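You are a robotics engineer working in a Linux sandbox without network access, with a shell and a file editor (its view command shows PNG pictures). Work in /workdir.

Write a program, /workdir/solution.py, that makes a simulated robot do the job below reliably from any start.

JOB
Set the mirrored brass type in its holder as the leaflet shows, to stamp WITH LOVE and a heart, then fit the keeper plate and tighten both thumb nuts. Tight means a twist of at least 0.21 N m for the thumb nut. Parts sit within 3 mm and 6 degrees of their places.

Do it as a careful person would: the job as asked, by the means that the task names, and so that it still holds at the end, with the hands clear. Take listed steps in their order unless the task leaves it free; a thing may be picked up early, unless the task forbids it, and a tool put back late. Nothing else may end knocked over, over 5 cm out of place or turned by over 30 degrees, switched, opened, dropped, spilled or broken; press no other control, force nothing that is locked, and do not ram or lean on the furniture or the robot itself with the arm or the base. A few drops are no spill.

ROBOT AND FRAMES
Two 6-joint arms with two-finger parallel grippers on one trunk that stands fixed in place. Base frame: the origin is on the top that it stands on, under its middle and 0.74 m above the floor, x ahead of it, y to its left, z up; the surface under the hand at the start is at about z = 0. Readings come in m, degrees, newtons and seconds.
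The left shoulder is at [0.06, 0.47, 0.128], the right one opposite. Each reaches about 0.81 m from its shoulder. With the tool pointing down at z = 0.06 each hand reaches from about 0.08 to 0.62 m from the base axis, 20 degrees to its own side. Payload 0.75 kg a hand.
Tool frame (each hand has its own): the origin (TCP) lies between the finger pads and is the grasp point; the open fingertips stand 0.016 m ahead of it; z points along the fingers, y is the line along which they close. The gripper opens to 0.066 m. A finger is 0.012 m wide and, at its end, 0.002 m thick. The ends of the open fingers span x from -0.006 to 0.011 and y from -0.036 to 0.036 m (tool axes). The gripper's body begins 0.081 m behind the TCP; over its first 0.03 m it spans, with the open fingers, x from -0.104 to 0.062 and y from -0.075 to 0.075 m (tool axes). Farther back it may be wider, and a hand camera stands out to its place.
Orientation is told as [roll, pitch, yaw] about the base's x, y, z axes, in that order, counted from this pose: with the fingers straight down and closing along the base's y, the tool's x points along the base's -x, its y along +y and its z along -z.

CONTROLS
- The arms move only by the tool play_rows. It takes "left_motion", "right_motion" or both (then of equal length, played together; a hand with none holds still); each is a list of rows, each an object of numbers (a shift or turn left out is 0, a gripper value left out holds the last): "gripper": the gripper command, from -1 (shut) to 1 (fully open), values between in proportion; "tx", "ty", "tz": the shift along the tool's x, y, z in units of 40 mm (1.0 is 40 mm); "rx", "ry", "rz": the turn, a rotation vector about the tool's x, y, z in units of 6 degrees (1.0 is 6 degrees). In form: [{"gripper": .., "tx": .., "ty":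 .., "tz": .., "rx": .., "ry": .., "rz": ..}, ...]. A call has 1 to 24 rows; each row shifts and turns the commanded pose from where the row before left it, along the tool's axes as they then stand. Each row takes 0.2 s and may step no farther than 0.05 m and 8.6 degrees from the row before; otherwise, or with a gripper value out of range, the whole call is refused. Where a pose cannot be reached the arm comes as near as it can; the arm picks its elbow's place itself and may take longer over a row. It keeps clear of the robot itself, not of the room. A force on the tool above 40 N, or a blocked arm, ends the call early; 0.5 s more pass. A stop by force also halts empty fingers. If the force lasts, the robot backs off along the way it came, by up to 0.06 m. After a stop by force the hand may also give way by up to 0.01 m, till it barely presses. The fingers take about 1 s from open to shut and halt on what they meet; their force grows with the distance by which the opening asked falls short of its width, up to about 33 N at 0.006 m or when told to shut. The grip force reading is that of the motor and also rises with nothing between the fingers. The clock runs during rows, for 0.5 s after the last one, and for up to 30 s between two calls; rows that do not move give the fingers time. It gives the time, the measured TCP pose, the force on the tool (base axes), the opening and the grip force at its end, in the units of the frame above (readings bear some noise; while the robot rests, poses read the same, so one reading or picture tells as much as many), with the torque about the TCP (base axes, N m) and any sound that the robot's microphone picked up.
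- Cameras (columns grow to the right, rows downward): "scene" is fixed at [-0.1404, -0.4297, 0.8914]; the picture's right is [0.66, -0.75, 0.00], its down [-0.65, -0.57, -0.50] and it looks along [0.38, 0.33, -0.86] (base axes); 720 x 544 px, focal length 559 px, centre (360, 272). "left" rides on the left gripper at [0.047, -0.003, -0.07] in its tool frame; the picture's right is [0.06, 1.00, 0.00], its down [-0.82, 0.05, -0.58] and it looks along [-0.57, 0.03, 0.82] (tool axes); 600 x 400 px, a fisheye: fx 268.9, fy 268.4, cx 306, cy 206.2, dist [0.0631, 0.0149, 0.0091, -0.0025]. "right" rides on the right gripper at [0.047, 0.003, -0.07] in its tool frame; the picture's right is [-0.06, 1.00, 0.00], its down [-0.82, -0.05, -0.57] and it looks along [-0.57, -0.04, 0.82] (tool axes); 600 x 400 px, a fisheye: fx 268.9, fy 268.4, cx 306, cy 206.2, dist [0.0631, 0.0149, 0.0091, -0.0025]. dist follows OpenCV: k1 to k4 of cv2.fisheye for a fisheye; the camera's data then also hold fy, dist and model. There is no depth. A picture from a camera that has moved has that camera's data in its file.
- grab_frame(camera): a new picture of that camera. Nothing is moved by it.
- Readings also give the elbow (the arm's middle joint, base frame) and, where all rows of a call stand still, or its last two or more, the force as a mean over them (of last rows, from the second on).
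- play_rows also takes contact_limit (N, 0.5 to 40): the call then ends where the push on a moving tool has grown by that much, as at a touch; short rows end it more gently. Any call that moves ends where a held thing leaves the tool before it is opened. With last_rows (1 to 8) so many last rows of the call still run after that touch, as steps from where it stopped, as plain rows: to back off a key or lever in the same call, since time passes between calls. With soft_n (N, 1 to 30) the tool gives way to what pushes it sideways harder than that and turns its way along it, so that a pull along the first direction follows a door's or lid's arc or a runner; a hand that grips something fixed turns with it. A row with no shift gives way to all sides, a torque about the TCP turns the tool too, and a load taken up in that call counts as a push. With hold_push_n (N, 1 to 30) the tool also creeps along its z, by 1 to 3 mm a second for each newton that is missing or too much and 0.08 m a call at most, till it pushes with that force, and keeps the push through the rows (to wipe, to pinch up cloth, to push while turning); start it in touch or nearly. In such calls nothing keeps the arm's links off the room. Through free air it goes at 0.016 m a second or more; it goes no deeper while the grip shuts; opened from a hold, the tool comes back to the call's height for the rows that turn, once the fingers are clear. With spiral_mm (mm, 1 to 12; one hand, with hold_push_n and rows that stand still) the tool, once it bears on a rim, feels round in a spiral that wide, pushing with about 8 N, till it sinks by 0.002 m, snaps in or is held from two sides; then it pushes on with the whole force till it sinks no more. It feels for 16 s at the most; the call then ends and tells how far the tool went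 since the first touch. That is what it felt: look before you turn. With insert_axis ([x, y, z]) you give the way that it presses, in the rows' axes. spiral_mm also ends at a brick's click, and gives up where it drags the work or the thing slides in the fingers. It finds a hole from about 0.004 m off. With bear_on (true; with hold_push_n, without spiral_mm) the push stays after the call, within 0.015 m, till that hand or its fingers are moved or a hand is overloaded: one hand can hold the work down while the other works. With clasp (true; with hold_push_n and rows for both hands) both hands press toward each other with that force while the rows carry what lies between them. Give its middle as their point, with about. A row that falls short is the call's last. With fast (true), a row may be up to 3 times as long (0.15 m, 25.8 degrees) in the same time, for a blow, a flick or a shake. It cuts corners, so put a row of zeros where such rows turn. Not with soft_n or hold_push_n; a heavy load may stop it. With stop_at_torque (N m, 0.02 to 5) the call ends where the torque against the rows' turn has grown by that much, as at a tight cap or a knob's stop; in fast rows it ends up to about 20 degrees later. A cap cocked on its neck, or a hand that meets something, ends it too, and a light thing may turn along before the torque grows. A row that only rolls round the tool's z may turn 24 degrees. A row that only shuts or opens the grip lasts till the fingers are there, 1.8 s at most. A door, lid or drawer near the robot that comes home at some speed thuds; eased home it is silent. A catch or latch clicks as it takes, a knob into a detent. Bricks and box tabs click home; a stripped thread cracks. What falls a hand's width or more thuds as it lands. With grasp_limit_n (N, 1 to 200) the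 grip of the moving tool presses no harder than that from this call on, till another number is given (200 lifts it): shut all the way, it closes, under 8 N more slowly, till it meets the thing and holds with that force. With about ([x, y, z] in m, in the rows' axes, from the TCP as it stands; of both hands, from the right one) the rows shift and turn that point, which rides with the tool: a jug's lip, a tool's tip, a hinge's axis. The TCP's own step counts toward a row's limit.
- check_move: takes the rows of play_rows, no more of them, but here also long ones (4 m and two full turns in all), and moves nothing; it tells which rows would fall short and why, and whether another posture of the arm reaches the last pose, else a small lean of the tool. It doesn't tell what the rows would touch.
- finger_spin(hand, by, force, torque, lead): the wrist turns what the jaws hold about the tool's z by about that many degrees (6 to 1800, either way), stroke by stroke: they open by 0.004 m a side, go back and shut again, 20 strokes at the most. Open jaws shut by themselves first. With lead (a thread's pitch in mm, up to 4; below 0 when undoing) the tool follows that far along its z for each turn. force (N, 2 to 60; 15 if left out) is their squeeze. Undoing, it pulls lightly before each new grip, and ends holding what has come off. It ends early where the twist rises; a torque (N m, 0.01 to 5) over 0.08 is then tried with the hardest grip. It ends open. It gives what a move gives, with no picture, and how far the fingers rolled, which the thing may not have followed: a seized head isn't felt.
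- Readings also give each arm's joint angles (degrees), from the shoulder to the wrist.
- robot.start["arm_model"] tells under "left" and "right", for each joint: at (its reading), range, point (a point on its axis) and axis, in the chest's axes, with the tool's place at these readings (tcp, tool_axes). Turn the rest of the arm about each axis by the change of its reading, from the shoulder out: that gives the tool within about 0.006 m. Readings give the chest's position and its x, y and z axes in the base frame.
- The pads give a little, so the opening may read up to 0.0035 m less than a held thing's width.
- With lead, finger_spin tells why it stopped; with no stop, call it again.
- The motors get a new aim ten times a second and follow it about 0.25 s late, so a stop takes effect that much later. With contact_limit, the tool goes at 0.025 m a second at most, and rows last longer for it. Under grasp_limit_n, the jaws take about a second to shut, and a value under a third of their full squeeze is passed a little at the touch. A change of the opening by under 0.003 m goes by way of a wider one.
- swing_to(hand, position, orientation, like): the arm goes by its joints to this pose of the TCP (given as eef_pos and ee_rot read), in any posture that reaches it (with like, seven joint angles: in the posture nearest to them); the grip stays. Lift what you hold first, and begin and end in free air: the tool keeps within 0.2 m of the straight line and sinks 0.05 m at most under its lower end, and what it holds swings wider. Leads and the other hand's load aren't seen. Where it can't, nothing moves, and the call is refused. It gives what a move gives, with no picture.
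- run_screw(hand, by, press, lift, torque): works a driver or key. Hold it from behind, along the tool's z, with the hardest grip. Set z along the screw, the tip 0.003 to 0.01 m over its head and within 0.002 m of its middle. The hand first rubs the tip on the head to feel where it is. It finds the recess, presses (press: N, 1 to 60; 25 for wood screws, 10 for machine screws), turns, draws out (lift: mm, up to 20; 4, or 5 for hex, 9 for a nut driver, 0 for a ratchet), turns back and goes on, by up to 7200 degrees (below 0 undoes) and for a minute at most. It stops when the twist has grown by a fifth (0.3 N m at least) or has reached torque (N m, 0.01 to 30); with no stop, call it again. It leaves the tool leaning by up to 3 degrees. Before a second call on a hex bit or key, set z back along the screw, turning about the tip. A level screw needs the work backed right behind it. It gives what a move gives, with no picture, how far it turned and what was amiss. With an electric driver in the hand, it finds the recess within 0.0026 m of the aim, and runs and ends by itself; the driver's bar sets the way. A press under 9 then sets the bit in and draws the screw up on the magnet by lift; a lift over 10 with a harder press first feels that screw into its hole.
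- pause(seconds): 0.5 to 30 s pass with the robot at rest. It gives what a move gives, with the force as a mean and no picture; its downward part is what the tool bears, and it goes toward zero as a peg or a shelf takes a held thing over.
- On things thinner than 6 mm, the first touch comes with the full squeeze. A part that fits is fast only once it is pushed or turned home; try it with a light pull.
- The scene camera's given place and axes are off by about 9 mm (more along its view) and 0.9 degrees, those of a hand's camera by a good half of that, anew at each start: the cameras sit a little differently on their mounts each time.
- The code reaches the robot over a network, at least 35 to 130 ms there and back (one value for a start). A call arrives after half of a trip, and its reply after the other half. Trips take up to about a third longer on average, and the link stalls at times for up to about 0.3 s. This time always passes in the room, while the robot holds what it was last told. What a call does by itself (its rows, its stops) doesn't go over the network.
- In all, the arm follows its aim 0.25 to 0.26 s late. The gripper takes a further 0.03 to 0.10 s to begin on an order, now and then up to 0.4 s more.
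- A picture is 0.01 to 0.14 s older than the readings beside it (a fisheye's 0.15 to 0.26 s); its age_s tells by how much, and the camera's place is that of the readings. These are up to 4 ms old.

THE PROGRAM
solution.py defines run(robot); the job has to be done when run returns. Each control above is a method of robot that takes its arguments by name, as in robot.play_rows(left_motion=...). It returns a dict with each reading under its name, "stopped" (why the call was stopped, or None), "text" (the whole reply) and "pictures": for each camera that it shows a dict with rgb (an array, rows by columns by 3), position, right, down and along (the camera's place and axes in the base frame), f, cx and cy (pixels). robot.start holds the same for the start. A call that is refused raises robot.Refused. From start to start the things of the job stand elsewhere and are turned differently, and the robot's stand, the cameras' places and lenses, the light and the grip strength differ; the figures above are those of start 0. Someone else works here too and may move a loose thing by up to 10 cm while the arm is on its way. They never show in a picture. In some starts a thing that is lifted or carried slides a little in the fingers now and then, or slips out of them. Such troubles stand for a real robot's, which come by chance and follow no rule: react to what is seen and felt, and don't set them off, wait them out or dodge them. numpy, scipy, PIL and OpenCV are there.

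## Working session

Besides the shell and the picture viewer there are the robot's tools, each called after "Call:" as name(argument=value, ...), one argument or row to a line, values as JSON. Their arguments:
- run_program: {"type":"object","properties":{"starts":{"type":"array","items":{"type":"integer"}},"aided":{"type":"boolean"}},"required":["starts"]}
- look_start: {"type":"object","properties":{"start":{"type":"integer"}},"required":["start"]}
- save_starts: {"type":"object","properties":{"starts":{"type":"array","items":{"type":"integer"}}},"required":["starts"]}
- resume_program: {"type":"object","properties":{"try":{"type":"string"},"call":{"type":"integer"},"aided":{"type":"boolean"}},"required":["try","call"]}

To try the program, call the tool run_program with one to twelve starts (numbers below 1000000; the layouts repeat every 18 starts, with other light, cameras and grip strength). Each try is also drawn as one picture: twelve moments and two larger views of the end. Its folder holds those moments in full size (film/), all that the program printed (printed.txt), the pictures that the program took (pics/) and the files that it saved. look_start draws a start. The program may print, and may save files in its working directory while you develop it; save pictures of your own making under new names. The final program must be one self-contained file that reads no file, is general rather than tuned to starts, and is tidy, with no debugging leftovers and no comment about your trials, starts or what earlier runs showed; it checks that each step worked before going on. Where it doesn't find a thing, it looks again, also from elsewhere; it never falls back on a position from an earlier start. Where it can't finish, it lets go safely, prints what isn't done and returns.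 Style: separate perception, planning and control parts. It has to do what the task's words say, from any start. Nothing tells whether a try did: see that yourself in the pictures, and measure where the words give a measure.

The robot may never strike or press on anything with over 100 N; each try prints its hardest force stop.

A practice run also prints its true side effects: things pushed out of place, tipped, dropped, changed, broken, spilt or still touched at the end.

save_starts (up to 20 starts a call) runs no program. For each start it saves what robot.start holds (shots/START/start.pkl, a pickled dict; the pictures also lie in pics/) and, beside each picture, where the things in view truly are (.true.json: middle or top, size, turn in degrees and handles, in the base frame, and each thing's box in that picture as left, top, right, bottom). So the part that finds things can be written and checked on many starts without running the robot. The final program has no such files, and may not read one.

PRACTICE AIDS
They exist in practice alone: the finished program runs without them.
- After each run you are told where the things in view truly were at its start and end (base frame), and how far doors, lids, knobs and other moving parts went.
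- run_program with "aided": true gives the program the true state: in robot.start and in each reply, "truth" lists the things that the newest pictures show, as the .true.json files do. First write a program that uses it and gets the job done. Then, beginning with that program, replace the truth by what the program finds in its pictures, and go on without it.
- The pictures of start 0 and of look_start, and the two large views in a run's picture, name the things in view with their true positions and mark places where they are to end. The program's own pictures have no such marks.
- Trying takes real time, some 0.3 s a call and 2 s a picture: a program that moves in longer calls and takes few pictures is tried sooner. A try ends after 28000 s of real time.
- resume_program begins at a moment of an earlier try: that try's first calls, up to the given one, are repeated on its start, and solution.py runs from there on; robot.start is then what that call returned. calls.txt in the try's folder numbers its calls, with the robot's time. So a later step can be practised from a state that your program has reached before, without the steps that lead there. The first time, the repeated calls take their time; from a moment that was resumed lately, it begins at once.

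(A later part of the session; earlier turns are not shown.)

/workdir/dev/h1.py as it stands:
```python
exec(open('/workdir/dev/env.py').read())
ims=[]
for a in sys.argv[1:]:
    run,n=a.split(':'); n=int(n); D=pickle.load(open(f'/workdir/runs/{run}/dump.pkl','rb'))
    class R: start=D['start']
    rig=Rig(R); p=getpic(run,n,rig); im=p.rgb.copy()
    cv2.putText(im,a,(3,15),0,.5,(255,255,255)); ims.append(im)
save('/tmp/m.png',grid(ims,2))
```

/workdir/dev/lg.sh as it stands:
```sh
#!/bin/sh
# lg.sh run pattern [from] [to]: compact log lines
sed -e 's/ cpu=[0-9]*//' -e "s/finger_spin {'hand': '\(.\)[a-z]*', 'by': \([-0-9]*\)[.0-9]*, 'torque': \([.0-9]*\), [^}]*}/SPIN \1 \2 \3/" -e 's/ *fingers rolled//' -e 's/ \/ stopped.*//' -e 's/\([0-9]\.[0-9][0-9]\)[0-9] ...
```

Call:
run_program(
  starts=[0,1,3,4,5,7,9,10,14,15,17,123],
  aided=true,
)

```text
start 0: the program ran to its end; ended at 1029 s after 648 calls; force stops 0; side effects: none; picture: runs/036_start0/film.png
truly, at the start (base frame, m): steel type holder middle [0.237, -0.061, 0.027], turned -104.0 degrees; letter w type block middle [0.203, 0.108, 0.025], turned 180.0 degrees; letter i type block middle [0.437, -0.322, 0.025], turned -43.0 degrees; letter t type block middle [0.157, -0.349, 0.017], turned 71.0 degrees; letter h type block middle [0.152, -0.262, 0.017], turned -146.0 degrees; blank type block middle [0.34, 0.264, 0.021], turned 135.0 degrees; letter l type block middle [0.428, -0.071, 0.025], turned -99.0 degrees; letter o type block middle [0.387, 0.039, 0.025], turned 15.0 degrees; letter v type block middle [0.416, -0.291, 0.025], turned -92.0 degrees; letter e type block middle [0.236, -0.262, 0.025], turned -105.0 degrees; heart type block middle [0.19, 0.315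, 0.017], turned 110.0 degrees; black keeper plate middle [0.34, -0.04, 0.023], turned -90.0 degrees; thumb nut middle [0.4, 0.244, 0.015], turned 180.0 degrees; thumb nut middle [0.398, -0.253, 0.015], turned -21.0 degrees; letter s type block middle [0.35, 0.16, 0.025], turned -90.0 degrees; letter n type block middle [0.295, 0.16, 0.025], turned -90.0 degrees
truly, at the end (base frame, m): steel type holder middle [0.237, -0.061, 0.027], turned -104.0 degrees; letter w type block middle [0.222, -0.124, 0.039], turned -103.0 degrees; letter i type block middle [0.225, -0.111, 0.039], turned -103.0 degrees; letter t type block middle [0.228, -0.096, 0.039], turned -103.0 degrees; letter h type block middle [0.232, -0.082, 0.039], turned -104.0 degrees; blank type block middle [0.235, -0.068, 0.035], turned 77.0 degrees; letter l type block middle [0.239, -0.053, 0.039], turned -103.0 degrees; letter o type block middle [0.387, 0.039, 0.025], turned 15.0 degrees; letter v type block middle [0.415, -0.313, 0.015], turned 49.0 degrees; letter e type block middle [0.236, -0.262, 0.025], turned -105.0 degrees; heart type block middle [0.19, 0.315, 0.017], turned 110.0 degrees; black keeper plate middle [0.343, -0.039, 0.023], turned -91.0 degrees; thumb nut middle [0.4, 0.244, 0.015], turned 180.0 degrees; thumb nut middle [0.398, -0.253, 0.015], turned -21.0 degrees; letter a type block middle [0.24, 0.19, 0.025], turned -90.0 degrees; letter n type block middle [0.295, 0.16, 0.025], turned -90.0 degrees
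END []

start 1: the program ran to its end; ended at 743 s after 456 calls; force stops 0; side effects: none; picture: runs/036_start1/film.png
truly, at the start (base frame, m): steel type holder middle [0.152, -0.018, 0.024], turned 72.0 degrees; letter w type block middle [0.166, 0.195, 0.017], turned 163.0 degrees; letter i type block middle [0.294, -0.067, 0.025], turned 29.0 degrees; letter t type block middle [0.245, -0.347, 0.017], turned 135.0 degrees; letter h type block middle [0.292, -0.001, 0.025], turned 149.0 degrees; blank type block middle [0.405, 0.094, 0.021], turned -153.0 degrees; letter l type block middle [0.32, -0.236, 0.025], turned -4.0 degrees; letter o type block middle [0.239, 0.368, 0.017], turned 124.0 degrees; letter v type block middle [0.173, -0.344, 0.017], turned -11.0 degrees; letter e type block middle [0.255, 0.003, 0.025], turned -83.0 degrees; heart type block middle [0.267, 0.314, 0.025], turned 78.0 degrees; black keeper plate middle [0.34, 0.01, 0.023], turned -90.0 degrees; thumb nut middle [0.45, 0.015, 0.009], turned 94.0 degrees; thumb nut middle [0.255, 0.098, 0.015], turned 25.0 degrees; type board middle [0.32, 0.01, 0.01], turned -90.0 degrees; letter n type block middle [0.295, 0.21, 0.025], turned -90.0 degrees
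truly, at the end (base frame, m): steel type holder middle [0.152, -0.018, 0.024], turned 72.0 degrees; letter w type block middle [0.13, -0.08, 0.034], turned -108.0 degrees; letter i type block middle [0.135, -0.066, 0.034], turned 73.0 degrees; letter t type block middle [0.139, -0.053, 0.035], turned -107.0 degrees; letter h type block middle [0.144, -0.04, 0.035], turned 73.0 degrees; blank type block middle [0.149, -0.025, 0.032], turned -107.0 degrees; letter l type block middle [0.153, -0.01, 0.036], turned -108.0 degrees; letter o type block middle [0.239, 0.368, 0.017], turned 124.0 degrees; letter v type block middle [0.173, -0.344, 0.017], turned -11.0 degrees; letter e type block middle [0.256, 0.004, 0.025], turned -82.0 degrees; heart type block middle [0.267, 0.314, 0.025], turned 78.0 degrees; black keeper plate middle [0.34, 0.01, 0.023], turned -90.0 degrees; thumb nut middle [0.451, 0.015, 0.009], turned 94.0 degrees; thumb nut middle [0.255, 0.098, 0.015], turned 25.0 degrees; letter a type block middle [0.24, 0.24, 0.025], turned -90.0 degrees; letter n type block middle [0.295, 0.21, 0.025], turned -90.0 degrees
END []

start 3: the program ran to its end; ended at 1172 s after 637 calls; force stops 0; side effects: none; picture: runs/036_start3/film.png
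truly, at the start (base frame, m): steel type holder middle [0.202, 0.01, 0.027], turned -90.0 degrees; letter w type block middle [0.351, -0.019, 0.025], turned 17.0 degrees; letter i type block middle [0.114, -0.021, 0.017], turned 14.0 degrees; letter t type block middle [0.377, -0.2, 0.025], turned 20.0 degrees; letter h type block middle [0.317, -0.191, 0.025], turned 115.0 degrees; blank type block middle [0.094, 0.198, 0.013], turned 97.0 degrees; letter l type block middle [0.289, -0.34, 0.007], turned 116.0 degrees; letter o type block middle [0.392, 0.351, 0.017], turned 115.0 degrees; letter v type block middle [0.377, -0.253, 0.025], turned -66.0 degrees; letter e type block middle [0.347, -0.088, 0.025], turned 140.0 degrees; heart type block middle [0.112, 0.276, 0.007], turned -155.0 degrees; black keeper plate middle [0.29, 0.01, 0.023], turned -90.0 degrees; thumb nut middle [0.397, 0.051, 0.011], turned 172.0 degrees; thumb nut middle [0.369, 0.135, 0.015], turned -73.0 degrees; type board middle [0.27, 0.01, 0.01], turned -90.0 degrees; letter s type block middle [0.3, 0.21, 0.025], turned -90.0 degrees
truly, at the end (base frame, m): steel type holder middle [0.202, 0.01, 0.027], turned -90.0 degrees; letter w type block middle [0.202, -0.054, 0.039], turned -91.0 degrees; letter i type block middle [0.202, -0.04, 0.039], turned -90.0 degrees; letter t type block middle [0.202, -0.026, 0.039], turned -90.0 degrees; letter h type block middle [0.257, 0.048, 0.015], turned 139.0 degrees; blank type block middle [0.094, 0.198, 0.013], turned 97.0 degrees; letter l type block middle [0.289, -0.34, 0.007], turned 116.0 degrees; letter o type block middle [0.392, 0.351, 0.017], turned 115.0 degrees; letter v type block middle [0.377, -0.253, 0.025], turned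 -66.0 degrees; letter e type block middle [0.347, -0.088, 0.025], turned 140.0 degrees; heart type block middle [0.112, 0.276, 0.007], turned -155.0 degrees; black keeper plate middle [0.296, 0.01, 0.023], turned -93.0 degrees; thumb nut middle [0.397, 0.051, 0.011], turned 172.0 degrees; thumb nut middle [0.369, 0.135, 0.015], turned -73.0 degrees; letter a type block middle [0.19, 0.24, 0.025], turned -90.0 degrees; letter n type block middle [0.245, 0.21, 0.025], turned -90.0 degrees
END ['H', 'blank', 'L']

start 4: the program ran to its end; ended at 802 s after 458 calls; force stops 0; side effects: none; picture: runs/036_start4/film.png
truly, at the start (base frame, m): steel type holder middle [0.145, -0.019, 0.026], turned 82.0 degrees; letter w type block middle [0.23, 0.092, 0.025], turned -115.0 degrees; letter i type block middle [0.118, -0.31, 0.007], turned -166.0 degrees; letter t type block middle [0.312, -0.151, 0.025], turned -36.0 degrees; letter h type block middle [0.363, -0.24, 0.025], turned 142.0 degrees; blank type block middle [0.337, -0.017, 0.021], turned 137.0 degrees; letter l type block middle [0.241, -0.14, 0.025], turned 69.0 degrees; letter o type block middle [0.065, 0.324, 0.017], turned 6.0 degrees; letter v type block middle [0.244, -0.097, 0.025], turned -8.0 degrees; letter e type block middle [0.384, -0.289, 0.025], turned -39.0 degrees; heart type block middle [0.089, 0.247, 0.017], turned -98.0 degrees; black keeper plate middle [0.29, 0.01, 0.023], turned -90.0 degrees; thumb nut middle [0.058, 0.122, 0.007], turned -6.0 degrees; thumb nut middle [0.2, 0.156, 0.015], turned -145.0 degrees; type leaflet middle [0.528, -0.016, 0.133], turned -87.0 degrees; type board middle [0.27, 0.01, 0.01], turned -90.0 degrees
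truly, at the end (base frame, m): steel type holder middle [0.143, -0.019, 0.026], turned 83.0 degrees; letter w type block middle [0.133, -0.083, 0.036], turned -97.0 degrees; letter i type block middle [0.135, -0.069, 0.037], turned 83.0 degrees; letter t type block middle [0.136, -0.054, 0.037], turned -97.0 degrees; letter h type block middle [0.138, -0.04, 0.037], turned -97.0 degrees; blank type block middle [0.141, -0.026, 0.034], turned 83.0 degrees; letter l type block middle [0.142, -0.011, 0.038], turned -98.0 degrees; letter o type block middle [0.065, 0.324, 0.017], turned 6.0 degrees; letter v type block middle [0.244, -0.097, 0.025], turned -8.0 degrees; letter e type block middle [0.384, -0.289, 0.025], turned -39.0 degrees; heart type block middle [0.089, 0.247, 0.017], turned -98.0 degrees; black keeper plate middle [0.29, 0.01, 0.023], turned -90.0 degrees; thumb nut middle [0.058, 0.122, 0.007], turned -6.0 degrees; thumb nut middle [0.2, 0.156, 0.015], turned -145.0 degrees; letter a type block middle [0.19, 0.24, 0.025], turned -90.0 degrees; letter n type block middle [0.245, 0.21, 0.025], turned -90.0 degrees
END []

start 5: the program ran to its end; ended at 966 s after 542 calls; force stops 0; side effects: none; picture: runs/036_start5/film.png
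truly, at the start (base frame, m): steel type holder middle [0.252, 0.06, 0.027], turned -90.0 degrees; letter w type block middle [0.16, 0.3, 0.009], turned -90.0 degrees; letter i type block middle [0.154, -0.039, 0.017], turned 106.0 degrees; letter t type block middle [0.439, 0.108, 0.025], turned -42.0 degrees; letter h type block middle [0.431, -0.236, 0.025], turned 87.0 degrees; blank type block middle [0.111, 0.302, 0.013], turned 138.0 degrees; letter l type block middle [0.227, -0.335, 0.017], turned 128.0 degrees; letter o type block middle [0.262, 0.404, 0.007], turned 43.0 degrees; letter v type block middle [0.268, -0.259, 0.017], turned 90.0 degrees; letter e type block middle [0.405, -0.132, 0.025], turned 114.0 degrees; heart type block middle [0.141, 0.229, 0.017], turned -3.0 degrees; black keeper plate middle [0.34, 0.06, 0.023], turned -90.0 degrees; thumb nut middle [0.191, 0.185, 0.01], turned 164.0 degrees; thumb nut middle [0.393, 0.004, 0.015], turned -17.0 degrees; type board middle [0.32, 0.06, 0.01], turned -90.0 degrees; letter s type block middle [0.35, 0.26, 0.025], turned -90.0 degrees
truly, at the end (base frame, m): steel type holder middle [0.252, 0.06, 0.027], turned -90.0 degrees; letter w type block middle [0.252, -0.004, 0.039], turned -90.0 degrees; letter i type block middle [0.252, 0.01, 0.039], turned -90.0 degrees; letter t type block middle [0.252, 0.025, 0.039], turned -90.0 degrees; letter h type block middle [0.252, 0.039, 0.039], turned 91.0 degrees; blank type block middle [0.252, 0.054, 0.035], turned -90.0 degrees; letter l type block middle [0.252, 0.069, 0.039], turned -89.0 degrees; letter o type block middle [0.257, -0.132, 0.025], turned 151.0 degrees; letter v type block middle [0.268, -0.259, 0.017], turned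 90.0 degrees; letter e type block middle [0.405, -0.132, 0.025], turned 114.0 degrees; heart type block middle [0.141, 0.229, 0.017], turned -3.0 degrees; black keeper plate middle [0.345, 0.061, 0.023], turned -88.0 degrees; thumb nut middle [0.191, 0.186, 0.01], turned 165.0 degrees; thumb nut middle [0.393, 0.004, 0.015], turned -17.0 degrees; letter a type block middle [0.24, 0.29, 0.025], turned -90.0 degrees; letter n type block middle [0.295, 0.26, 0.025], turned -90.0 degrees
END []

start 7: the program ran to its end; ended at 1091 s after 631 calls; force stops 0; side effects: none; picture: runs/036_start7/film.png
truly, at the start (base frame, m): steel type holder middle [0.252, 0.06, 0.027], turned -90.0 degrees; letter w type block middle [0.434, 0.112, 0.025], turned -28.0 degrees; letter i type block middle [0.08, -0.07, 0.017], turned -120.0 degrees; letter t type block middle [0.303, -0.288, 0.017], turned -97.0 degrees; letter h type block middle [0.388, -0.288, 0.009], turned 8.0 degrees; blank type block middle [0.224, 0.395, 0.013], turned -35.0 degrees; letter l type block middle [0.247, -0.28, 0.017], turned 21.0 degrees; letter o type block middle [0.288, 0.405, 0.017], turned 58.0 degrees; letter v type block middle [0.334, -0.22, 0.025], turned -70.0 degrees; letter e type block middle [0.4, -0.137, 0.025], turned 164.0 degrees; heart type block middle [0.117, 0.262, 0.017], turned -54.0 degrees; black keeper plate middle [0.34, 0.06, 0.023], turned -90.0 degrees; thumb nut middle [0.4, -0.004, 0.015], turned 124.0 degrees; thumb nut middle [0.157, -0.269, 0.007], turned 8.0 degrees; type board middle [0.32, 0.06, 0.01], turned -90.0 degrees; letter n type block middle [0.295, 0.26, 0.025], turned -90.0 degrees
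truly, at the end (base frame, m): steel type holder middle [0.252, 0.06, 0.027], turned -90.0 degrees; letter w type block middle [0.252, -0.005, 0.039], turned -90.0 degrees; letter i type block middle [0.252, 0.011, 0.039], turned -90.0 degrees; letter t type block middle [0.252, 0.025, 0.039], turned -90.0 degrees; letter h type block middle [0.252, 0.039, 0.039], turned 89.0 degrees; blank type block middle [0.252, 0.053, 0.035], turned -90.0 degrees; letter l type block middle [0.252, 0.068, 0.039], turned -89.0 degrees; letter o type block middle [0.288, 0.405, 0.017], turned 58.0 degrees; letter v type block middle [0.334, -0.22, 0.025], turned -70.0 degrees; letter e type block middle [0.4, -0.137, 0.025], turned 163.0 degrees; heart type block middle [0.117, 0.262, 0.017], turned -54.0 degrees; black keeper plate middle [0.349, 0.061, 0.023], turned -90.0 degrees; thumb nut middle [0.4, -0.004, 0.015], turned 124.0 degrees; thumb nut middle [0.157, -0.269, 0.007], turned 8.0 degrees; letter a type block middle [0.24, 0.29, 0.025], turned -90.0 degrees; letter n type block middle [0.295, 0.26, 0.025], turned -90.0 degrees
END []

start 9: the program ran to its end; ended at 915 s after 517 calls; force stops 0; side effects: none; picture: runs/036_start9/film.png
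truly, at the start (base frame, m): steel type holder middle [0.202, 0.06, 0.027], turned -90.0 degrees; letter w type block middle [0.384, 0.115, 0.025], turned -97.0 degrees; letter i type block middle [0.388, 0.068, 0.025], turned -83.0 degrees; letter t type block middle [0.232, -0.189, 0.025], turned 159.0 degrees; letter h type block middle [0.424, 0.045, 0.009], turned 105.0 degrees; blank type block middle [0.335, 0.049, 0.021], turned -86.0 degrees; letter l type block middle [0.117, -0.196, 0.009], turned 89.0 degrees; letter o type block middle [0.209, 0.419, 0.017], turned 63.0 degrees; letter v type block middle [0.207, -0.288, 0.017], turned -77.0 degrees; letter e type block middle [0.116, 0.054, 0.017], turned 89.0 degrees; heart type block middle [0.367, 0.399, 0.017], turned 68.0 degrees; black keeper plate middle [0.29, 0.06, 0.023], turned -90.0 degrees; thumb nut middle [0.075, 0.247, 0.007], turned 102.0 degrees; thumb nut middle [0.356, -0.025, 0.015], turned 113.0 degrees; letter s type block middle [0.3, 0.26, 0.025], turned -90.0 degrees; letter n type block middle [0.245, 0.26, 0.025], turned -90.0 degrees
truly, at the end (base frame, m): steel type holder middle [0.202, 0.06, 0.027], turned -90.0 degrees; letter w type block middle [0.202, -0.005, 0.039], turned -90.0 degrees; letter i type block middle [0.202, 0.009, 0.039], turned -90.0 degrees; letter t type block middle [0.202, 0.023, 0.039], turned -91.0 degrees; letter h type block middle [0.202, 0.038, 0.039], turned -90.0 degrees; blank type block middle [0.202, 0.053, 0.035], turned -89.0 degrees; letter l type block middle [0.202, 0.067, 0.039], turned -89.0 degrees; letter o type block middle [0.209, 0.419, 0.017], turned 63.0 degrees; letter v type block middle [0.207, -0.288, 0.017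], turned -77.0 degrees; letter e type block middle [0.116, 0.054, 0.017], turned 89.0 degrees; heart type block middle [0.367, 0.399, 0.017], turned 68.0 degrees; black keeper plate middle [0.295, 0.06, 0.023], turned -92.0 degrees; thumb nut middle [0.075, 0.247, 0.007], turned 102.0 degrees; thumb nut middle [0.358, -0.026, 0.015], turned 114.0 degrees; letter a type block middle [0.19, 0.29, 0.025], turned -90.0 degrees; letter n type block middle [0.245, 0.26, 0.025], turned -90.0 degrees
END []

start 10: the program ran to its end; ended at 1030 s after 585 calls; force stops 0; side effects: none; picture: runs/036_start10/film.png
truly, at the start (base frame, m): steel type holder middle [0.152, 0.06, 0.027], turned -90.0 degrees; letter w type block middle [0.222, 0.355, 0.025], turned -54.0 degrees; letter i type block middle [0.081, 0.071, 0.017], turned -55.0 degrees; letter t type block middle [0.354, -0.212, 0.017], turned 111.0 degrees; letter h type block middle [0.063, -0.296, 0.017], turned -101.0 degrees; blank type block middle [0.104, 0.276, 0.021], turned 116.0 degrees; letter l type block middle [0.375, -0.029, 0.009], turned 105.0 degrees; letter o type block middle [0.334, 0.047, 0.025], turned -118.0 degrees; letter v type block middle [0.223, -0.249, 0.025], turned -140.0 degrees; letter e type block middle [0.141, -0.28, 0.007], turned -73.0 degrees; heart type block middle [0.381, 0.371, 0.017], turned 120.0 degrees; black keeper plate middle [0.24, 0.06, 0.023], turned -90.0 degrees; thumb nut middle [0.137, 0.345, 0.015], turned -31.0 degrees; thumb nut middle [0.178, -0.15, 0.015], turned -21.0 degrees; letter s type block middle [0.25, 0.26, 0.025], turned -90.0 degrees; type board middle [0.22, 0.06, 0.01], turned -90.0 degrees
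truly, at the end (base frame, m): steel type holder middle [0.152, 0.06, 0.027], turned -90.0 degrees; letter w type block middle [0.152, -0.005, 0.039], turned -90.0 degrees; letter i type block middle [0.152, 0.01, 0.039], turned 90.0 degrees; letter t type block middle [0.152, 0.025, 0.039], turned -90.0 degrees; letter h type block middle [0.152, 0.039, 0.039], turned -90.0 degrees; blank type block middle [0.152, 0.053, 0.035], turned 90.0 degrees; letter l type block middle [0.152, 0.067, 0.039], turned -90.0 degrees; letter o type block middle [0.367, 0.022, 0.007], turned 166.0 degrees; letter v type block middle [0.214, -0.279, 0.007], turned 117.0 degrees; letter e type block middle [0.141, -0.28, 0.007], turned -73.0 degrees; heart type block middle [0.379, 0.368, 0.017], turned 106.0 degrees; black keeper plate middle [0.24, 0.06, 0.023], turned -90.0 degrees; thumb nut middle [0.137, 0.346, 0.015], turned -30.0 degrees; thumb nut middle [0.178, -0.15, 0.015], turned -21.0 degrees; letter s type block middle [0.25, 0.26, 0.025], turned -90.0 degrees; letter n type block middle [0.195, 0.26, 0.025], turned -90.0 degrees
END []

start 14: the program ran to its end; ended at 967 s after 540 calls; force stops 0; side effects: none; picture: runs/036_start14/film.png
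truly, at the start (base frame, m): steel type holder middle [0.191, -0.04, 0.026], turned -51.0 degrees; letter w type block middle [0.308, 0.171, 0.025], turned 107.0 degrees; letter i type block middle [0.386, -0.032, 0.025], turned 41.0 degrees; letter t type block middle [0.171, -0.256, 0.017], turned -79.0 degrees; letter h type block middle [0.325, -0.174, 0.025], turned -108.0 degrees; blank type block middle [0.435, 0.284, 0.021], turned 38.0 degrees; letter l type block middle [0.435, -0.189, 0.025], turned -46.0 degrees; letter o type block middle [0.233, 0.121, 0.025], turned 28.0 degrees; letter v type block middle [0.153, -0.292, 0.017], turned 108.0 degrees; letter e type block middle [0.185, -0.347, 0.017], turned 27.0 degrees; heart type block middle [0.277, 0.311, 0.025], turned -28.0 degrees; black keeper plate middle [0.34, 0.01, 0.023], turned -90.0 degrees; thumb nut middle [0.445, -0.021, 0.012], turned 25.0 degrees; thumb nut middle [0.263, -0.335, 0.007], turned 141.0 degrees; letter s type block middle [0.35, 0.21, 0.025], turned -90.0 degrees; letter a type block middle [0.24, 0.24, 0.025], turned -90.0 degrees
truly, at the end (base frame, m): steel type holder middle [0.19, -0.04, 0.026], turned -51.0 degrees; letter w type block middle [0.229, -0.09, 0.041], turned -51.0 degrees; letter i type block middle [0.22, -0.08, 0.04], turned 129.0 degrees; letter t type block middle [0.212, -0.068, 0.04], turned -51.0 degrees; letter h type block middle [0.203, -0.057, 0.039], turned -50.0 degrees; blank type block middle [0.194, -0.046, 0.035], turned 128.0 degrees; letter l type block middle [0.185, -0.034, 0.038], turned -52.0 degrees; letter o type block middle [0.232, 0.123, 0.025], turned 28.0 degrees; letter v type block middle [0.153, -0.292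, 0.017], turned 108.0 degrees; letter e type block middle [0.185, -0.347, 0.017], turned 27.0 degrees; black keeper plate middle [0.34, 0.01, 0.023], turned -90.0 degrees; thumb nut middle [0.446, -0.021, 0.012], turned 27.0 degrees; thumb nut middle [0.263, -0.335, 0.007], turned 141.0 degrees; letter a type block middle [0.24, 0.24, 0.025], turned -90.0 degrees; letter n type block middle [0.295, 0.21, 0.025], turned -90.0 degrees; letter s type block middle [0.35, 0.21, 0.025], turned -90.0 degrees
END []

start 15: the program ran to its end; ended at 1392 s after 826 calls; force stops 0; side effects: none; picture: runs/036_start15/film.png
truly, at the start (base frame, m): steel type holder middle [0.162, -0.099, 0.019], turned 88.0 degrees; letter w type block middle [0.234, 0.233, 0.025], turned -115.0 degrees; letter i type block middle [0.27, -0.093, 0.025], turned -63.0 degrees; letter t type block middle [0.465, -0.175, 0.007], turned -174.0 degrees; letter h type block middle [0.347, -0.329, 0.015], turned 13.0 degrees; blank type block middle [0.47, 0.056, 0.007], turned 31.0 degrees; letter l type block middle [0.426, -0.122, 0.025], turned 134.0 degrees; letter o type block middle [0.467, -0.02, 0.007], turned 139.0 degrees; letter v type block middle [0.258, -0.134, 0.025], turned 30.0 degrees; letter e type block middle [0.396, -0.002, 0.025], turned -154.0 degrees; heart type block middle [0.334, 0.312, 0.017], turned -167.0 degrees; black keeper plate middle [0.343, -0.039, 0.023], turned -90.0 degrees; thumb nut middle [0.417, 0.197, 0.015], turned -171.0 degrees; thumb nut middle [0.255, -0.031, 0.015], turned -134.0 degrees; letter s type block middle [0.352, 0.161, 0.025], turned -89.0 degrees; letter n type block middle [0.297, 0.16, 0.025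], turned -89.0 degrees
truly, at the end (base frame, m): steel type holder middle [0.162, -0.099, 0.019], turned 88.0 degrees; letter w type block middle [0.16, -0.164, 0.031], turned -92.0 degrees; letter i type block middle [0.16, -0.15, 0.031], turned -93.0 degrees; letter t type block middle [0.161, -0.134, 0.031], turned -92.0 degrees; letter h type block middle [0.162, -0.119, 0.031], turned 87.0 degrees; blank type block middle [0.161, -0.105, 0.027], turned -93.0 degrees; letter l type block middle [0.162, -0.089, 0.031], turned -92.0 degrees; letter o type block middle [0.235, -0.094, 0.025], turned -31.0 degrees; letter v type block middle [0.258, -0.134, 0.025], turned 30.0 degrees; letter e type block middle [0.416, -0.002, 0.025], turned -179.0 degrees; heart type block middle [0.334, 0.312, 0.017], turned -167.0 degrees; black keeper plate middle [0.389, -0.037, 0.018], turned -89.0 degrees; thumb nut middle [0.417, 0.197, 0.015], turned -171.0 degrees; thumb nut middle [0.255, -0.031, 0.015], turned -134.0 degrees; letter a type block middle [0.241, 0.19, 0.025], turned -89.0 degrees; letter n type block middle [0.297, 0.16, 0.025], turned -89.0 degrees
END []

start 17: the program ran to its end; ended at 864 s after 489 calls; force stops 0; side effects: none; picture: runs/036_start17/film.png
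truly, at the start (base frame, m): steel type holder middle [0.132, 0.026, 0.025], turned -71.0 degrees; letter w type block middle [0.121, 0.342, 0.017], turned 14.0 degrees; letter i type block middle [0.306, -0.294, 0.017], turned -17.0 degrees; letter t type block middle [0.165, -0.176, 0.025], turned 41.0 degrees; letter h type block middle [0.249, -0.203, 0.025], turned -42.0 degrees; blank type block middle [0.341, 0.269, 0.021], turned 33.0 degrees; letter l type block middle [0.218, -0.244, 0.025], turned 45.0 degrees; letter o type block middle [0.362, 0.144, 0.025], turned -146.0 degrees; letter v type block middle [0.277, -0.249, 0.025], turned 95.0 degrees; letter e type block middle [0.116, -0.176, 0.017], turned -57.0 degrees; heart type block middle [0.075, 0.337, 0.017], turned 179.0 degrees; black keeper plate middle [0.29, 0.06, 0.023], turned -90.0 degrees; thumb nut middle [0.345, 0.377, 0.011], turned 110.0 degrees; thumb nut middle [0.346, -0.003, 0.015], turned 11.0 degrees; type board middle [0.27, 0.06, 0.01], turned -90.0 degrees; letter s type block middle [0.3, 0.26, 0.025], turned -90.0 degrees
truly, at the end (base frame, m): steel type holder middle [0.132, 0.026, 0.025], turned -71.0 degrees; letter w type block middle [0.152, -0.036, 0.039], turned -71.0 degrees; letter i type block middle [0.147, -0.022, 0.039], turned 109.0 degrees; letter t type block middle [0.142, -0.009, 0.038], turned -71.0 degrees; letter h type block middle [0.138, 0.004, 0.038], turned -71.0 degrees; blank type block middle [0.133, 0.019, 0.034], turned 109.0 degrees; letter l type block middle [0.128, 0.033, 0.037], turned -71.0 degrees; letter o type block middle [0.362, 0.144, 0.025], turned -145.0 degrees; letter v type block middle [0.277, -0.249, 0.025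], turned 95.0 degrees; letter e type block middle [0.116, -0.176, 0.017], turned -57.0 degrees; heart type block middle [0.075, 0.337, 0.017], turned 179.0 degrees; black keeper plate middle [0.29, 0.06, 0.023], turned -90.0 degrees; thumb nut middle [0.345, 0.377, 0.011], turned 111.0 degrees; thumb nut middle [0.35, -0.001, 0.015], turned 5.0 degrees; letter a type block middle [0.19, 0.29, 0.025], turned -90.0 degrees; letter n type block middle [0.245, 0.26, 0.025], turned -90.0 degrees
END []

start 123: the program ran to its end; ended at 871 s after 523 calls; force stops 0; side effects: none; picture: runs/036_start123/film.png
truly, at the start (base frame, m): steel type holder middle [0.162, -0.099, 0.019], turned 88.0 degrees; letter w type block middle [0.234, 0.233, 0.025], turned -115.0 degrees; letter i type block middle [0.27, -0.093, 0.025], turned -63.0 degrees; letter t type block middle [0.465, -0.175, 0.007], turned -174.0 degrees; letter h type block middle [0.347, -0.33, 0.015], turned 13.0 degrees; blank type block middle [0.47, 0.056, 0.007], turned 31.0 degrees; letter l type block middle [0.426, -0.122, 0.025], turned 134.0 degrees; letter o type block middle [0.467, -0.02, 0.007], turned 139.0 degrees; letter v type block middle [0.258, -0.134, 0.025], turned 30.0 degrees; letter e type block middle [0.396, -0.002, 0.025], turned -154.0 degrees; heart type block middle [0.334, 0.312, 0.017], turned -167.0 degrees; black keeper plate middle [0.343, -0.039, 0.023], turned -90.0 degrees; thumb nut middle [0.417, 0.197, 0.015], turned -171.0 degrees; thumb nut middle [0.255, -0.031, 0.015], turned -134.0 degrees; letter n type block middle [0.297, 0.16, 0.025], turned -89.0 degrees; letter s type block middle [0.352, 0.161, 0.025], turned -89.0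 degrees
truly, at the end (base frame, m): steel type holder middle [0.162, -0.099, 0.019], turned 88.0 degrees; letter w type block middle [0.16, -0.164, 0.031], turned -92.0 degrees; letter i type block middle [0.161, -0.15, 0.031], turned 88.0 degrees; letter t type block middle [0.161, -0.136, 0.031], turned -92.0 degrees; letter h type block middle [0.162, -0.121, 0.031], turned 88.0 degrees; blank type block middle [0.162, -0.107, 0.027], turned 88.0 degrees; letter l type block middle [0.162, -0.092, 0.031], turned -93.0 degrees; letter o type block middle [0.467, -0.02, 0.007], turned 139.0 degrees; letter v type block middle [0.258, -0.134, 0.025], turned 30.0 degrees; letter e type block middle [0.396, -0.002, 0.025], turned -154.0 degrees; heart type block middle [0.334, 0.312, 0.017], turned -167.0 degrees; black keeper plate middle [0.343, -0.039, 0.023], turned -90.0 degrees; thumb nut middle [0.417, 0.197, 0.015], turned -171.0 degrees; thumb nut middle [0.259, -0.032, 0.015], turned -135.0 degrees; letter a type block middle [0.241, 0.19, 0.025], turned -89.0 degrees; letter n type block middle [0.297, 0.16, 0.025], turned -89.0 degrees
END []
```

```bash
cd /workdir; for s in 0 1 3 4 5 7 9 10 14 15 17 123; do echo "== $s: drops $(grep -c DROPPED runs/036_start$s/log.txt)"; grep SETBACK runs/036_start$s/log.txt | grep -v "slipped out" | sed 's/.*SETBACK//' | sort | uniq -c | cut -c1-120; done; W=260 dev/lg.sh 036_start3 'DROPPED|SETBACK|stock|survey' | tail -n +8 | head -24
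```

```text
== 0: drops 6
      1  the T is not where it was
== 1: drops 6
== 3: drops 4
     31  the block cannot be taken
== 4: drops 6
      1  the block is not where it was
== 5: drops 6
      3  the block is not where it was
      1  the left hand does not get down to the block
== 7: drops 6
      1  the block cannot be read
      2  the left arm was stopped: stopped in row 8 (left hand): the held thing left the tool; the commanded pose is now
      1  the right arm was stopped: stopped in row 9 (right hand): the held thing left the tool; the commanded pose is n
== 9: drops 6
      1  the block is not between the fingers
      1  the left arm was stopped: stopped in row 8 (left hand): the held thing left the tool; the commanded pose is now
== 10: drops 6
      1  the left arm was stopped: stopped in row 8 (left hand): the held thing left the tool; the commanded pose is now
== 14: drops 6
      1  the block is not between the fingers
      3  the block is not where it was
      1  the left arm was stopped: stopped in row 8 (left hand): the held thing left the tool; the commanded pose is now
== 15: drops 5
      1  something is in the way of the block
      1  the block cannot be read
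      6  the block is not between the fingers
      1  the right arm was stopped: stopped in row 1 (right hand): the held thing left the tool; the commanded pose is n
      2  the right arm was stopped: stopped in row 8 (right hand): the held thing left the tool; the commanded pose is n
      1  the right arm was stopped: stopped in row 9 (right hand): the held thing left the tool; the commanded pose is n
== 17: drops 6
      1  the block is not between the fingers
      1  the block is not where it was
      1  the left arm was stopped: stopped in row 8 (left hand): the held thing left the tool; the commanded pose is now
      1  the right arm fell short
== 123: drops 6
[163 t=294] stock [('V', [379, -255, 23], 0), ('T', [379, -202, 23], 0), ('H', [319, -192, 23], 0), (None, [290, -338, 7], 90), ('I', [353, -269, 23], 0)]
[192 t=337] DROPPED 2 T [ 78. -49.] 
[192 t=337] SETBACK the T has slipped out
[200 t=351] stock [('E', [350, -90, 23], 0), (None, [259, 0, 17], 95)]
[262 t=464] DROPPED 0 H [31. 45.] 
[262 t=464] SETBACK the H has slipped out
[271 t=483] stock [(None, [261, 46, 15], 90)]
[275 t=491] SETBACK the block cannot be taken
[283 t=506] stock [('nut', [373, 133, 14], 0), ('nut', [402, 49, 14], 146), (None, [261, 47, 15], 90)]
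[287 t=514] SETBACK the block cannot be taken
[295 t=528] stock [('nut', [373, 133, 14], 0), ('nut', [402, 49, 14], 146), (None, [261, 46, 15], 90)]
[299 t=536] SETBACK the block cannot be taken
[307 t=551] stock [('nut', [373, 133, 14], 0), ('nut', [402, 49, 14], 146), (None, [261, 46, 15], 90)]
[311 t=559] SETBACK the block cannot be taken
[319 t=574] stock [('nut', [373, 133, 14], 0), ('nut', [402, 49, 14], 146), (None, [261, 47, 15], 90)]
[323 t=581] SETBACK the block cannot be taken
[331 t=596] stock [('nut', [373, 133, 14], 0), ('nut', [402, 49, 14], 146), (None, [261, 46, 15], 90)]
[335 t=604] SETBACK the block cannot be taken
[343 t=618] stock [('nut', [373, 133, 14], 0), ('nut', [402, 49, 14], 146), (None, [261, 46, 15], 90)]
[347 t=626] SETBACK the block cannot be taken
[355 t=641] stock [('nut', [373, 133, 14], 0), ('nut', [402, 49, 14], 146), (None, [261, 46, 15], 90)]
[359 t=648] SETBACK the block cannot be taken
[367 t=663] stock [('nut', [373, 133, 14], 0), ('nut', [402, 49, 14], 146), (None, [261, 47, 15], 90)]
[371 t=671] SETBACK the block cannot be taken
```

```bash
cd /workdir; python dev/h1.py 036_start3:265 036_start3:267 036_start3:269 036_start3:271 2>&1 | tail -2; W=200 dev/lg.sh 036_start15 'DROPPED|SETBACK|stock|survey|pick|put|width' | cut -c1-210 | head -90
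```

```text
[51 t=88] pick W left ease 1.00 open 30 lean 0 err [-0.35 0.62 -0.31 -0.04 -0.31 0.28]
[52 t=89] width -0.9 33.0
[57 t=97] put W [255. 45. 8.] [-1.18 -0.22 -0.32 0.11 0.06 -0.22]
[64 t=110] pick W right ease 1.00 open 32 lean 0 err [-1.2 0.06 -1.96 0.07 -0.09 0.19]
[65 t=111] width -1.2 33.1
[72 t=121] DROPPED 1 W [ 49. -117.] 
[72 t=121] SETBACK the W has slipped out
[80 t=136] stock [('I', [276, -89, 23], 0), ('V', [264, -130, 23], 0), (None, [196, -244, 9], 95)]
[84 t=145] pick None right ease 1.00 open 30 lean 5 err [-0.43 1.32 -0.18 -0.04 0.12 -0.24]
[85 t=146] width -1.1 32.9
[90 t=155] put None [ 224.7 -195. 18.42] [-1.08 -0.07 -0.63 -0.15 0.26 -0.05]
[96 t=164] pick None right ease 1.00 open 30 lean 45 err [ 0.07 -1.54 0.1 -0.08 -0.09 -0.25]
[97 t=165] width -1.0 32.4
[102 t=175] put None [ 240. -195. 8.] [-0.31 0.75 -0.31 0.23 -0.05 0.18]
[108 t=183] pick W right ease 1.00 open 32 lean 0 err [ 0.52 -2.55 -2.21 0.41 -0.27 0.29]
[110 t=185] width -1.1 33.1
[125 t=209] pick I right ease 1.00 open 32 lean 0 err [-1.07 -2.56 -0.93 0.23 -0.16 0.11]
[126 t=210] width -1.1 33.0
[133 t=219] DROPPED 0 I [ -44. -135.] 
[133 t=219] SETBACK the I has slipped out
[141 t=234] stock [(None, [32, -226, 7], 90)]
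[145 t=244] pick None right ease 0.88 open 32 lean 40 err [-0.77 -1.35 -1.22 0.24 -0.03 0.01]
[146 t=245] width -1.0 33.0
[151 t=254] put None [ 240. -195. 8.] [ 0.65 0.52 -0.2 -0.01 0.08 0.17]
[157 t=264] pick I right ease 1.00 open 32 lean 0 err [-0.97 2.02 -0.63 0. -0.01 0.13]
[158 t=265] width -1.0 33.0
[159 t=267] SETBACK the right arm was stopped: stopped in row 8 (right hand): the held thing left the tool; the commanded pose is now the measured one
[159 t=267] SETBACK the I has slipped out
[167 t=282] stock [('V', [264, -131, 23], 0), (None, [256, -166, 17], 95)]
[171 t=290] pick None right ease 0.93 open 30 lean 5 err [ 1.3 -0.32 -2.83 0.04 -0.11 0.09]
[173 t=291] width -1.1 32.8
[178 t=299] put None [ 224.7 -195. 18.42] [-0.83 -0.04 0.27 0.05 0.03 0.42]
[184 t=310] pick None right ease 1.00 open 30 lean 45 err [-0.33 1.9 1.87 -0.05 -0.25 -0.1 ]
[185 t=311] width -0.9 32.9
[190 t=321] put None [ 240. -195. 8.] [ 1.28 0.77 1.32 0.27 -0.43 0.06]
[196 t=330] pick I right ease 1.00 open 32 lean 0 err [-0.12 -0.51 -0.04 0.31 -0.19 -0. ]
[197 t=331] width -0.9 32.8
[211 t=352] pick None right ease 1.00 open 32 lean 40 err [-0.44 0.01 -0.91 0.09 0.06 0.12]
[212 t=353] width -0.8 33.2
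[217 t=362] put None [ 240. -195. 8.] [ 0.22 -0.27 0.3 -0.04 -0.23 0.04]
[225 t=378] pick None right ease 1.00 open 32 lean 20 err [-1.08 -0.9 -0.64 0.27 -0.04 0.3 ]
[226 t=379] width -1.0 32.6
[231 t=388] put None [227.15 -90. 14.88] [ 0.75 0.35 1.63 -0.35 -0.07 0.25]
[238 t=398] pick None right ease 0.85 open 26 lean 40 err [ 0.28 0.59 -0.59 -0.03 -0.15 -0.02]
[239 t=399] width -1.1 32.6
[244 t=408] put None [240. -90. 8.] [-0.55 1.11 0.56 0.02 -0.37 -0.1 ]
[250 t=418] pick T right ease 1.00 open 32 lean 0 err [ 0.29 -2.11 -2.57 0.13 -0.09 -0.19]
[252 t=419] width -1.0 33.3
[259 t=428] DROPPED 2 T [187. 76.] 
[259 t=428] SETBACK the T has slipped out
[267 t=440] stock [('E', [402, 2, 23], 0), (None, [469, -15, 7], 90), ('L', [432, -117, 23], 0), ('V', [265, -131, 23], 0), ('nut', [261, -28, 15], 0), (None, [350, -59, 27], 94)]
[271 t=447] pick None right ease 1.00 open 32 lean 4 err [-0. -0.88 -2.83 0.18 0.11 -0.25]
[273 t=449] width -16.0 25.4
[274 t=450] SETBACK the block is not between the fingers
[283 t=464] stock [('E', [402, 3, 23], 0), (None, [468, -14, 7], 90), ('L', [433, -117, 23], 0), ('V', [264, -130, 23], 0), ('nut', [261, -28, 15], 0), (None, [363, -57, 27], 92)]
[293 t=484] pick None right ease 1.00 open 32 lean 30 err [ 1.66 -1.32 -1.95 0.22 -0.01 0.2 ]
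[295 t=485] width -1.1 32.9
[300 t=495] put None [226.71 -97.67 14.88] [ 0.77 0.03 1.68 -0.21 0.02 -0.03]
[307 t=511] pick None left ease 0.70 open 32 lean 40 err [-0.15 1.93 -0.19 0.14 0.19 -0. ]
[308 t=512] width -1.2 32.3
[313 t=521] put None [240. -90. 8.] [-0.28 -0.92 1.04 -0.22 0.09 -0.26]
[324 t=546] pick None left ease 0.85 open 26 lean 30 err [-1.4 0.16 -0.75 -0.05 -0.22 -0.05]
[325 t=547] width -0.5 32.9
[330 t=556] put None [242.15 45. 14.88] [-1.49 0.63 -0.33 -0.11 0.14 -0.31]
[336 t=568] pick None left ease 1.00 open 32 lean 40 err [-1.28 -0.3 0.15 0.18 -0.22 -0.27]
[337 t=569] width -1.2 33.2
[342 t=578] put None [255. 45. 8.] [ 0.08 -0.17 -1.16 0.31 -0.06 0.15]
[414 t=697] survey [('E', [401, 3, 24], 0), ('S', [355, 165, 23], 0), ('L', [432, -117, 23], 0), ('N', [301, 164, 23], 0), ('heart', [337, 316, 15], 0), ('V', [265, -131, 23], 0), ('A', [245, 193, 23]
[419 t=711] pick None right ease 0.23 open 22 lean 33 err [ 0.45 0.68 -0.72 -0.1 0.09 -0.09]
[420 t=712] width 3.7 33.0
[421 t=713] SETBACK the block is not between the fingers
[430 t=730] stock [('E', [402, 3, 24], 0), ('L', [432, -117, 23], 0), ('V', [265, -130, 23], 0), ('nut', [261, -28, 15], 0), ('O', [241, -91, 23], 0), ('blank', [255, 45, 21], 0), (None, [362, -58, 29
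[436 t=743] SETBACK the block cannot be read
[444 t=755] stock [('E', [401, 2, 24], 0), ('L', [432, -117, 23], 0), ('V', [264, -131, 23], 0), ('nut', [261, -28, 15], 0), ('O', [241, -91, 23], 0), ('blank', [256, 45, 21], 0), (None, [362, -58, 28
[448 t=764] pick None right ease 1.00 open 32 lean 4 err [-1.66 -1.54 -0.92 0.07 -0. -0.13]
[449 t=766] width -16.0 26.0
[450 t=767] SETBACK the block is not between the fingers
[459 t=781] stock [('L', [433, -117, 23], 0), ('V', [264, -131, 23], 0), ('nut', [261, -28, 15], 0), ('O', [241, -91, 23], 0), ('blank', [256, 45, 21], 0), (None, [376, -56, 27], 93), ('E', [407, 2, 2
[463 t=791] pick None right ease 1.00 open 32 lean 40 err [-2.82 -2.36 -0.59 0.19 -0.09 -0.02]
[465 t=793] width -15.8 25.8
[466 t=794] SETBACK the block is not between the fingers
[475 t=809] stock [('L', [432, -117, 23], 0), ('V', [265, -130, 23], 0), ('nut', [261, -28, 14], 0), ('O', [242, -91, 23], 0), ('E', [407, 2, 23], 0), (None, [377, -48, 27], 86)]
[533 t=898] survey [('S', [355, 165, 23], 0), ('L', [432, -117, 23], 0), ('N', [301, 164, 23], 0), ('heart', [337, 317, 15], 0), ('V', [265, -131, 23], 0), ('A', [245, 193, 23], 0), ('nut', [261, -28,
[538 t=911] pick None right ease 1.00 open 32 lean 6 err [-0.3 -0.59 0.81 -0.12 0.32 -0.09]
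[539 t=912] SETBACK the right arm was stopped: stopped in row 1 (right hand): the held thing left the tool; the commanded pose is now the measured one
[544 t=922] pick None right ease 1.00 open 32 lean 6 err [ 0.27 -0.37 -0.22 -0.07 0.15 -0.05]
[545 t=923] width -15.8 25.8
[546 t=924] SETBACK the block is not between the fingers
[555 t=939] stock [('L', [432, -117, 23], 0), ('V', [265, -130, 23], 0), ('nut', [261, -28, 15], 0), ('O', [241, -91, 23], 0), ('blank', [255, 46, 21], 0), (None, [396, -46, 26], 86), ('E', [419, 2, 2
[559 t=950] pick None right ease 1.00 open 32 lean 30 err [-1.57 -1.43 -2.96 0.42 -0.38 -0.21]
```

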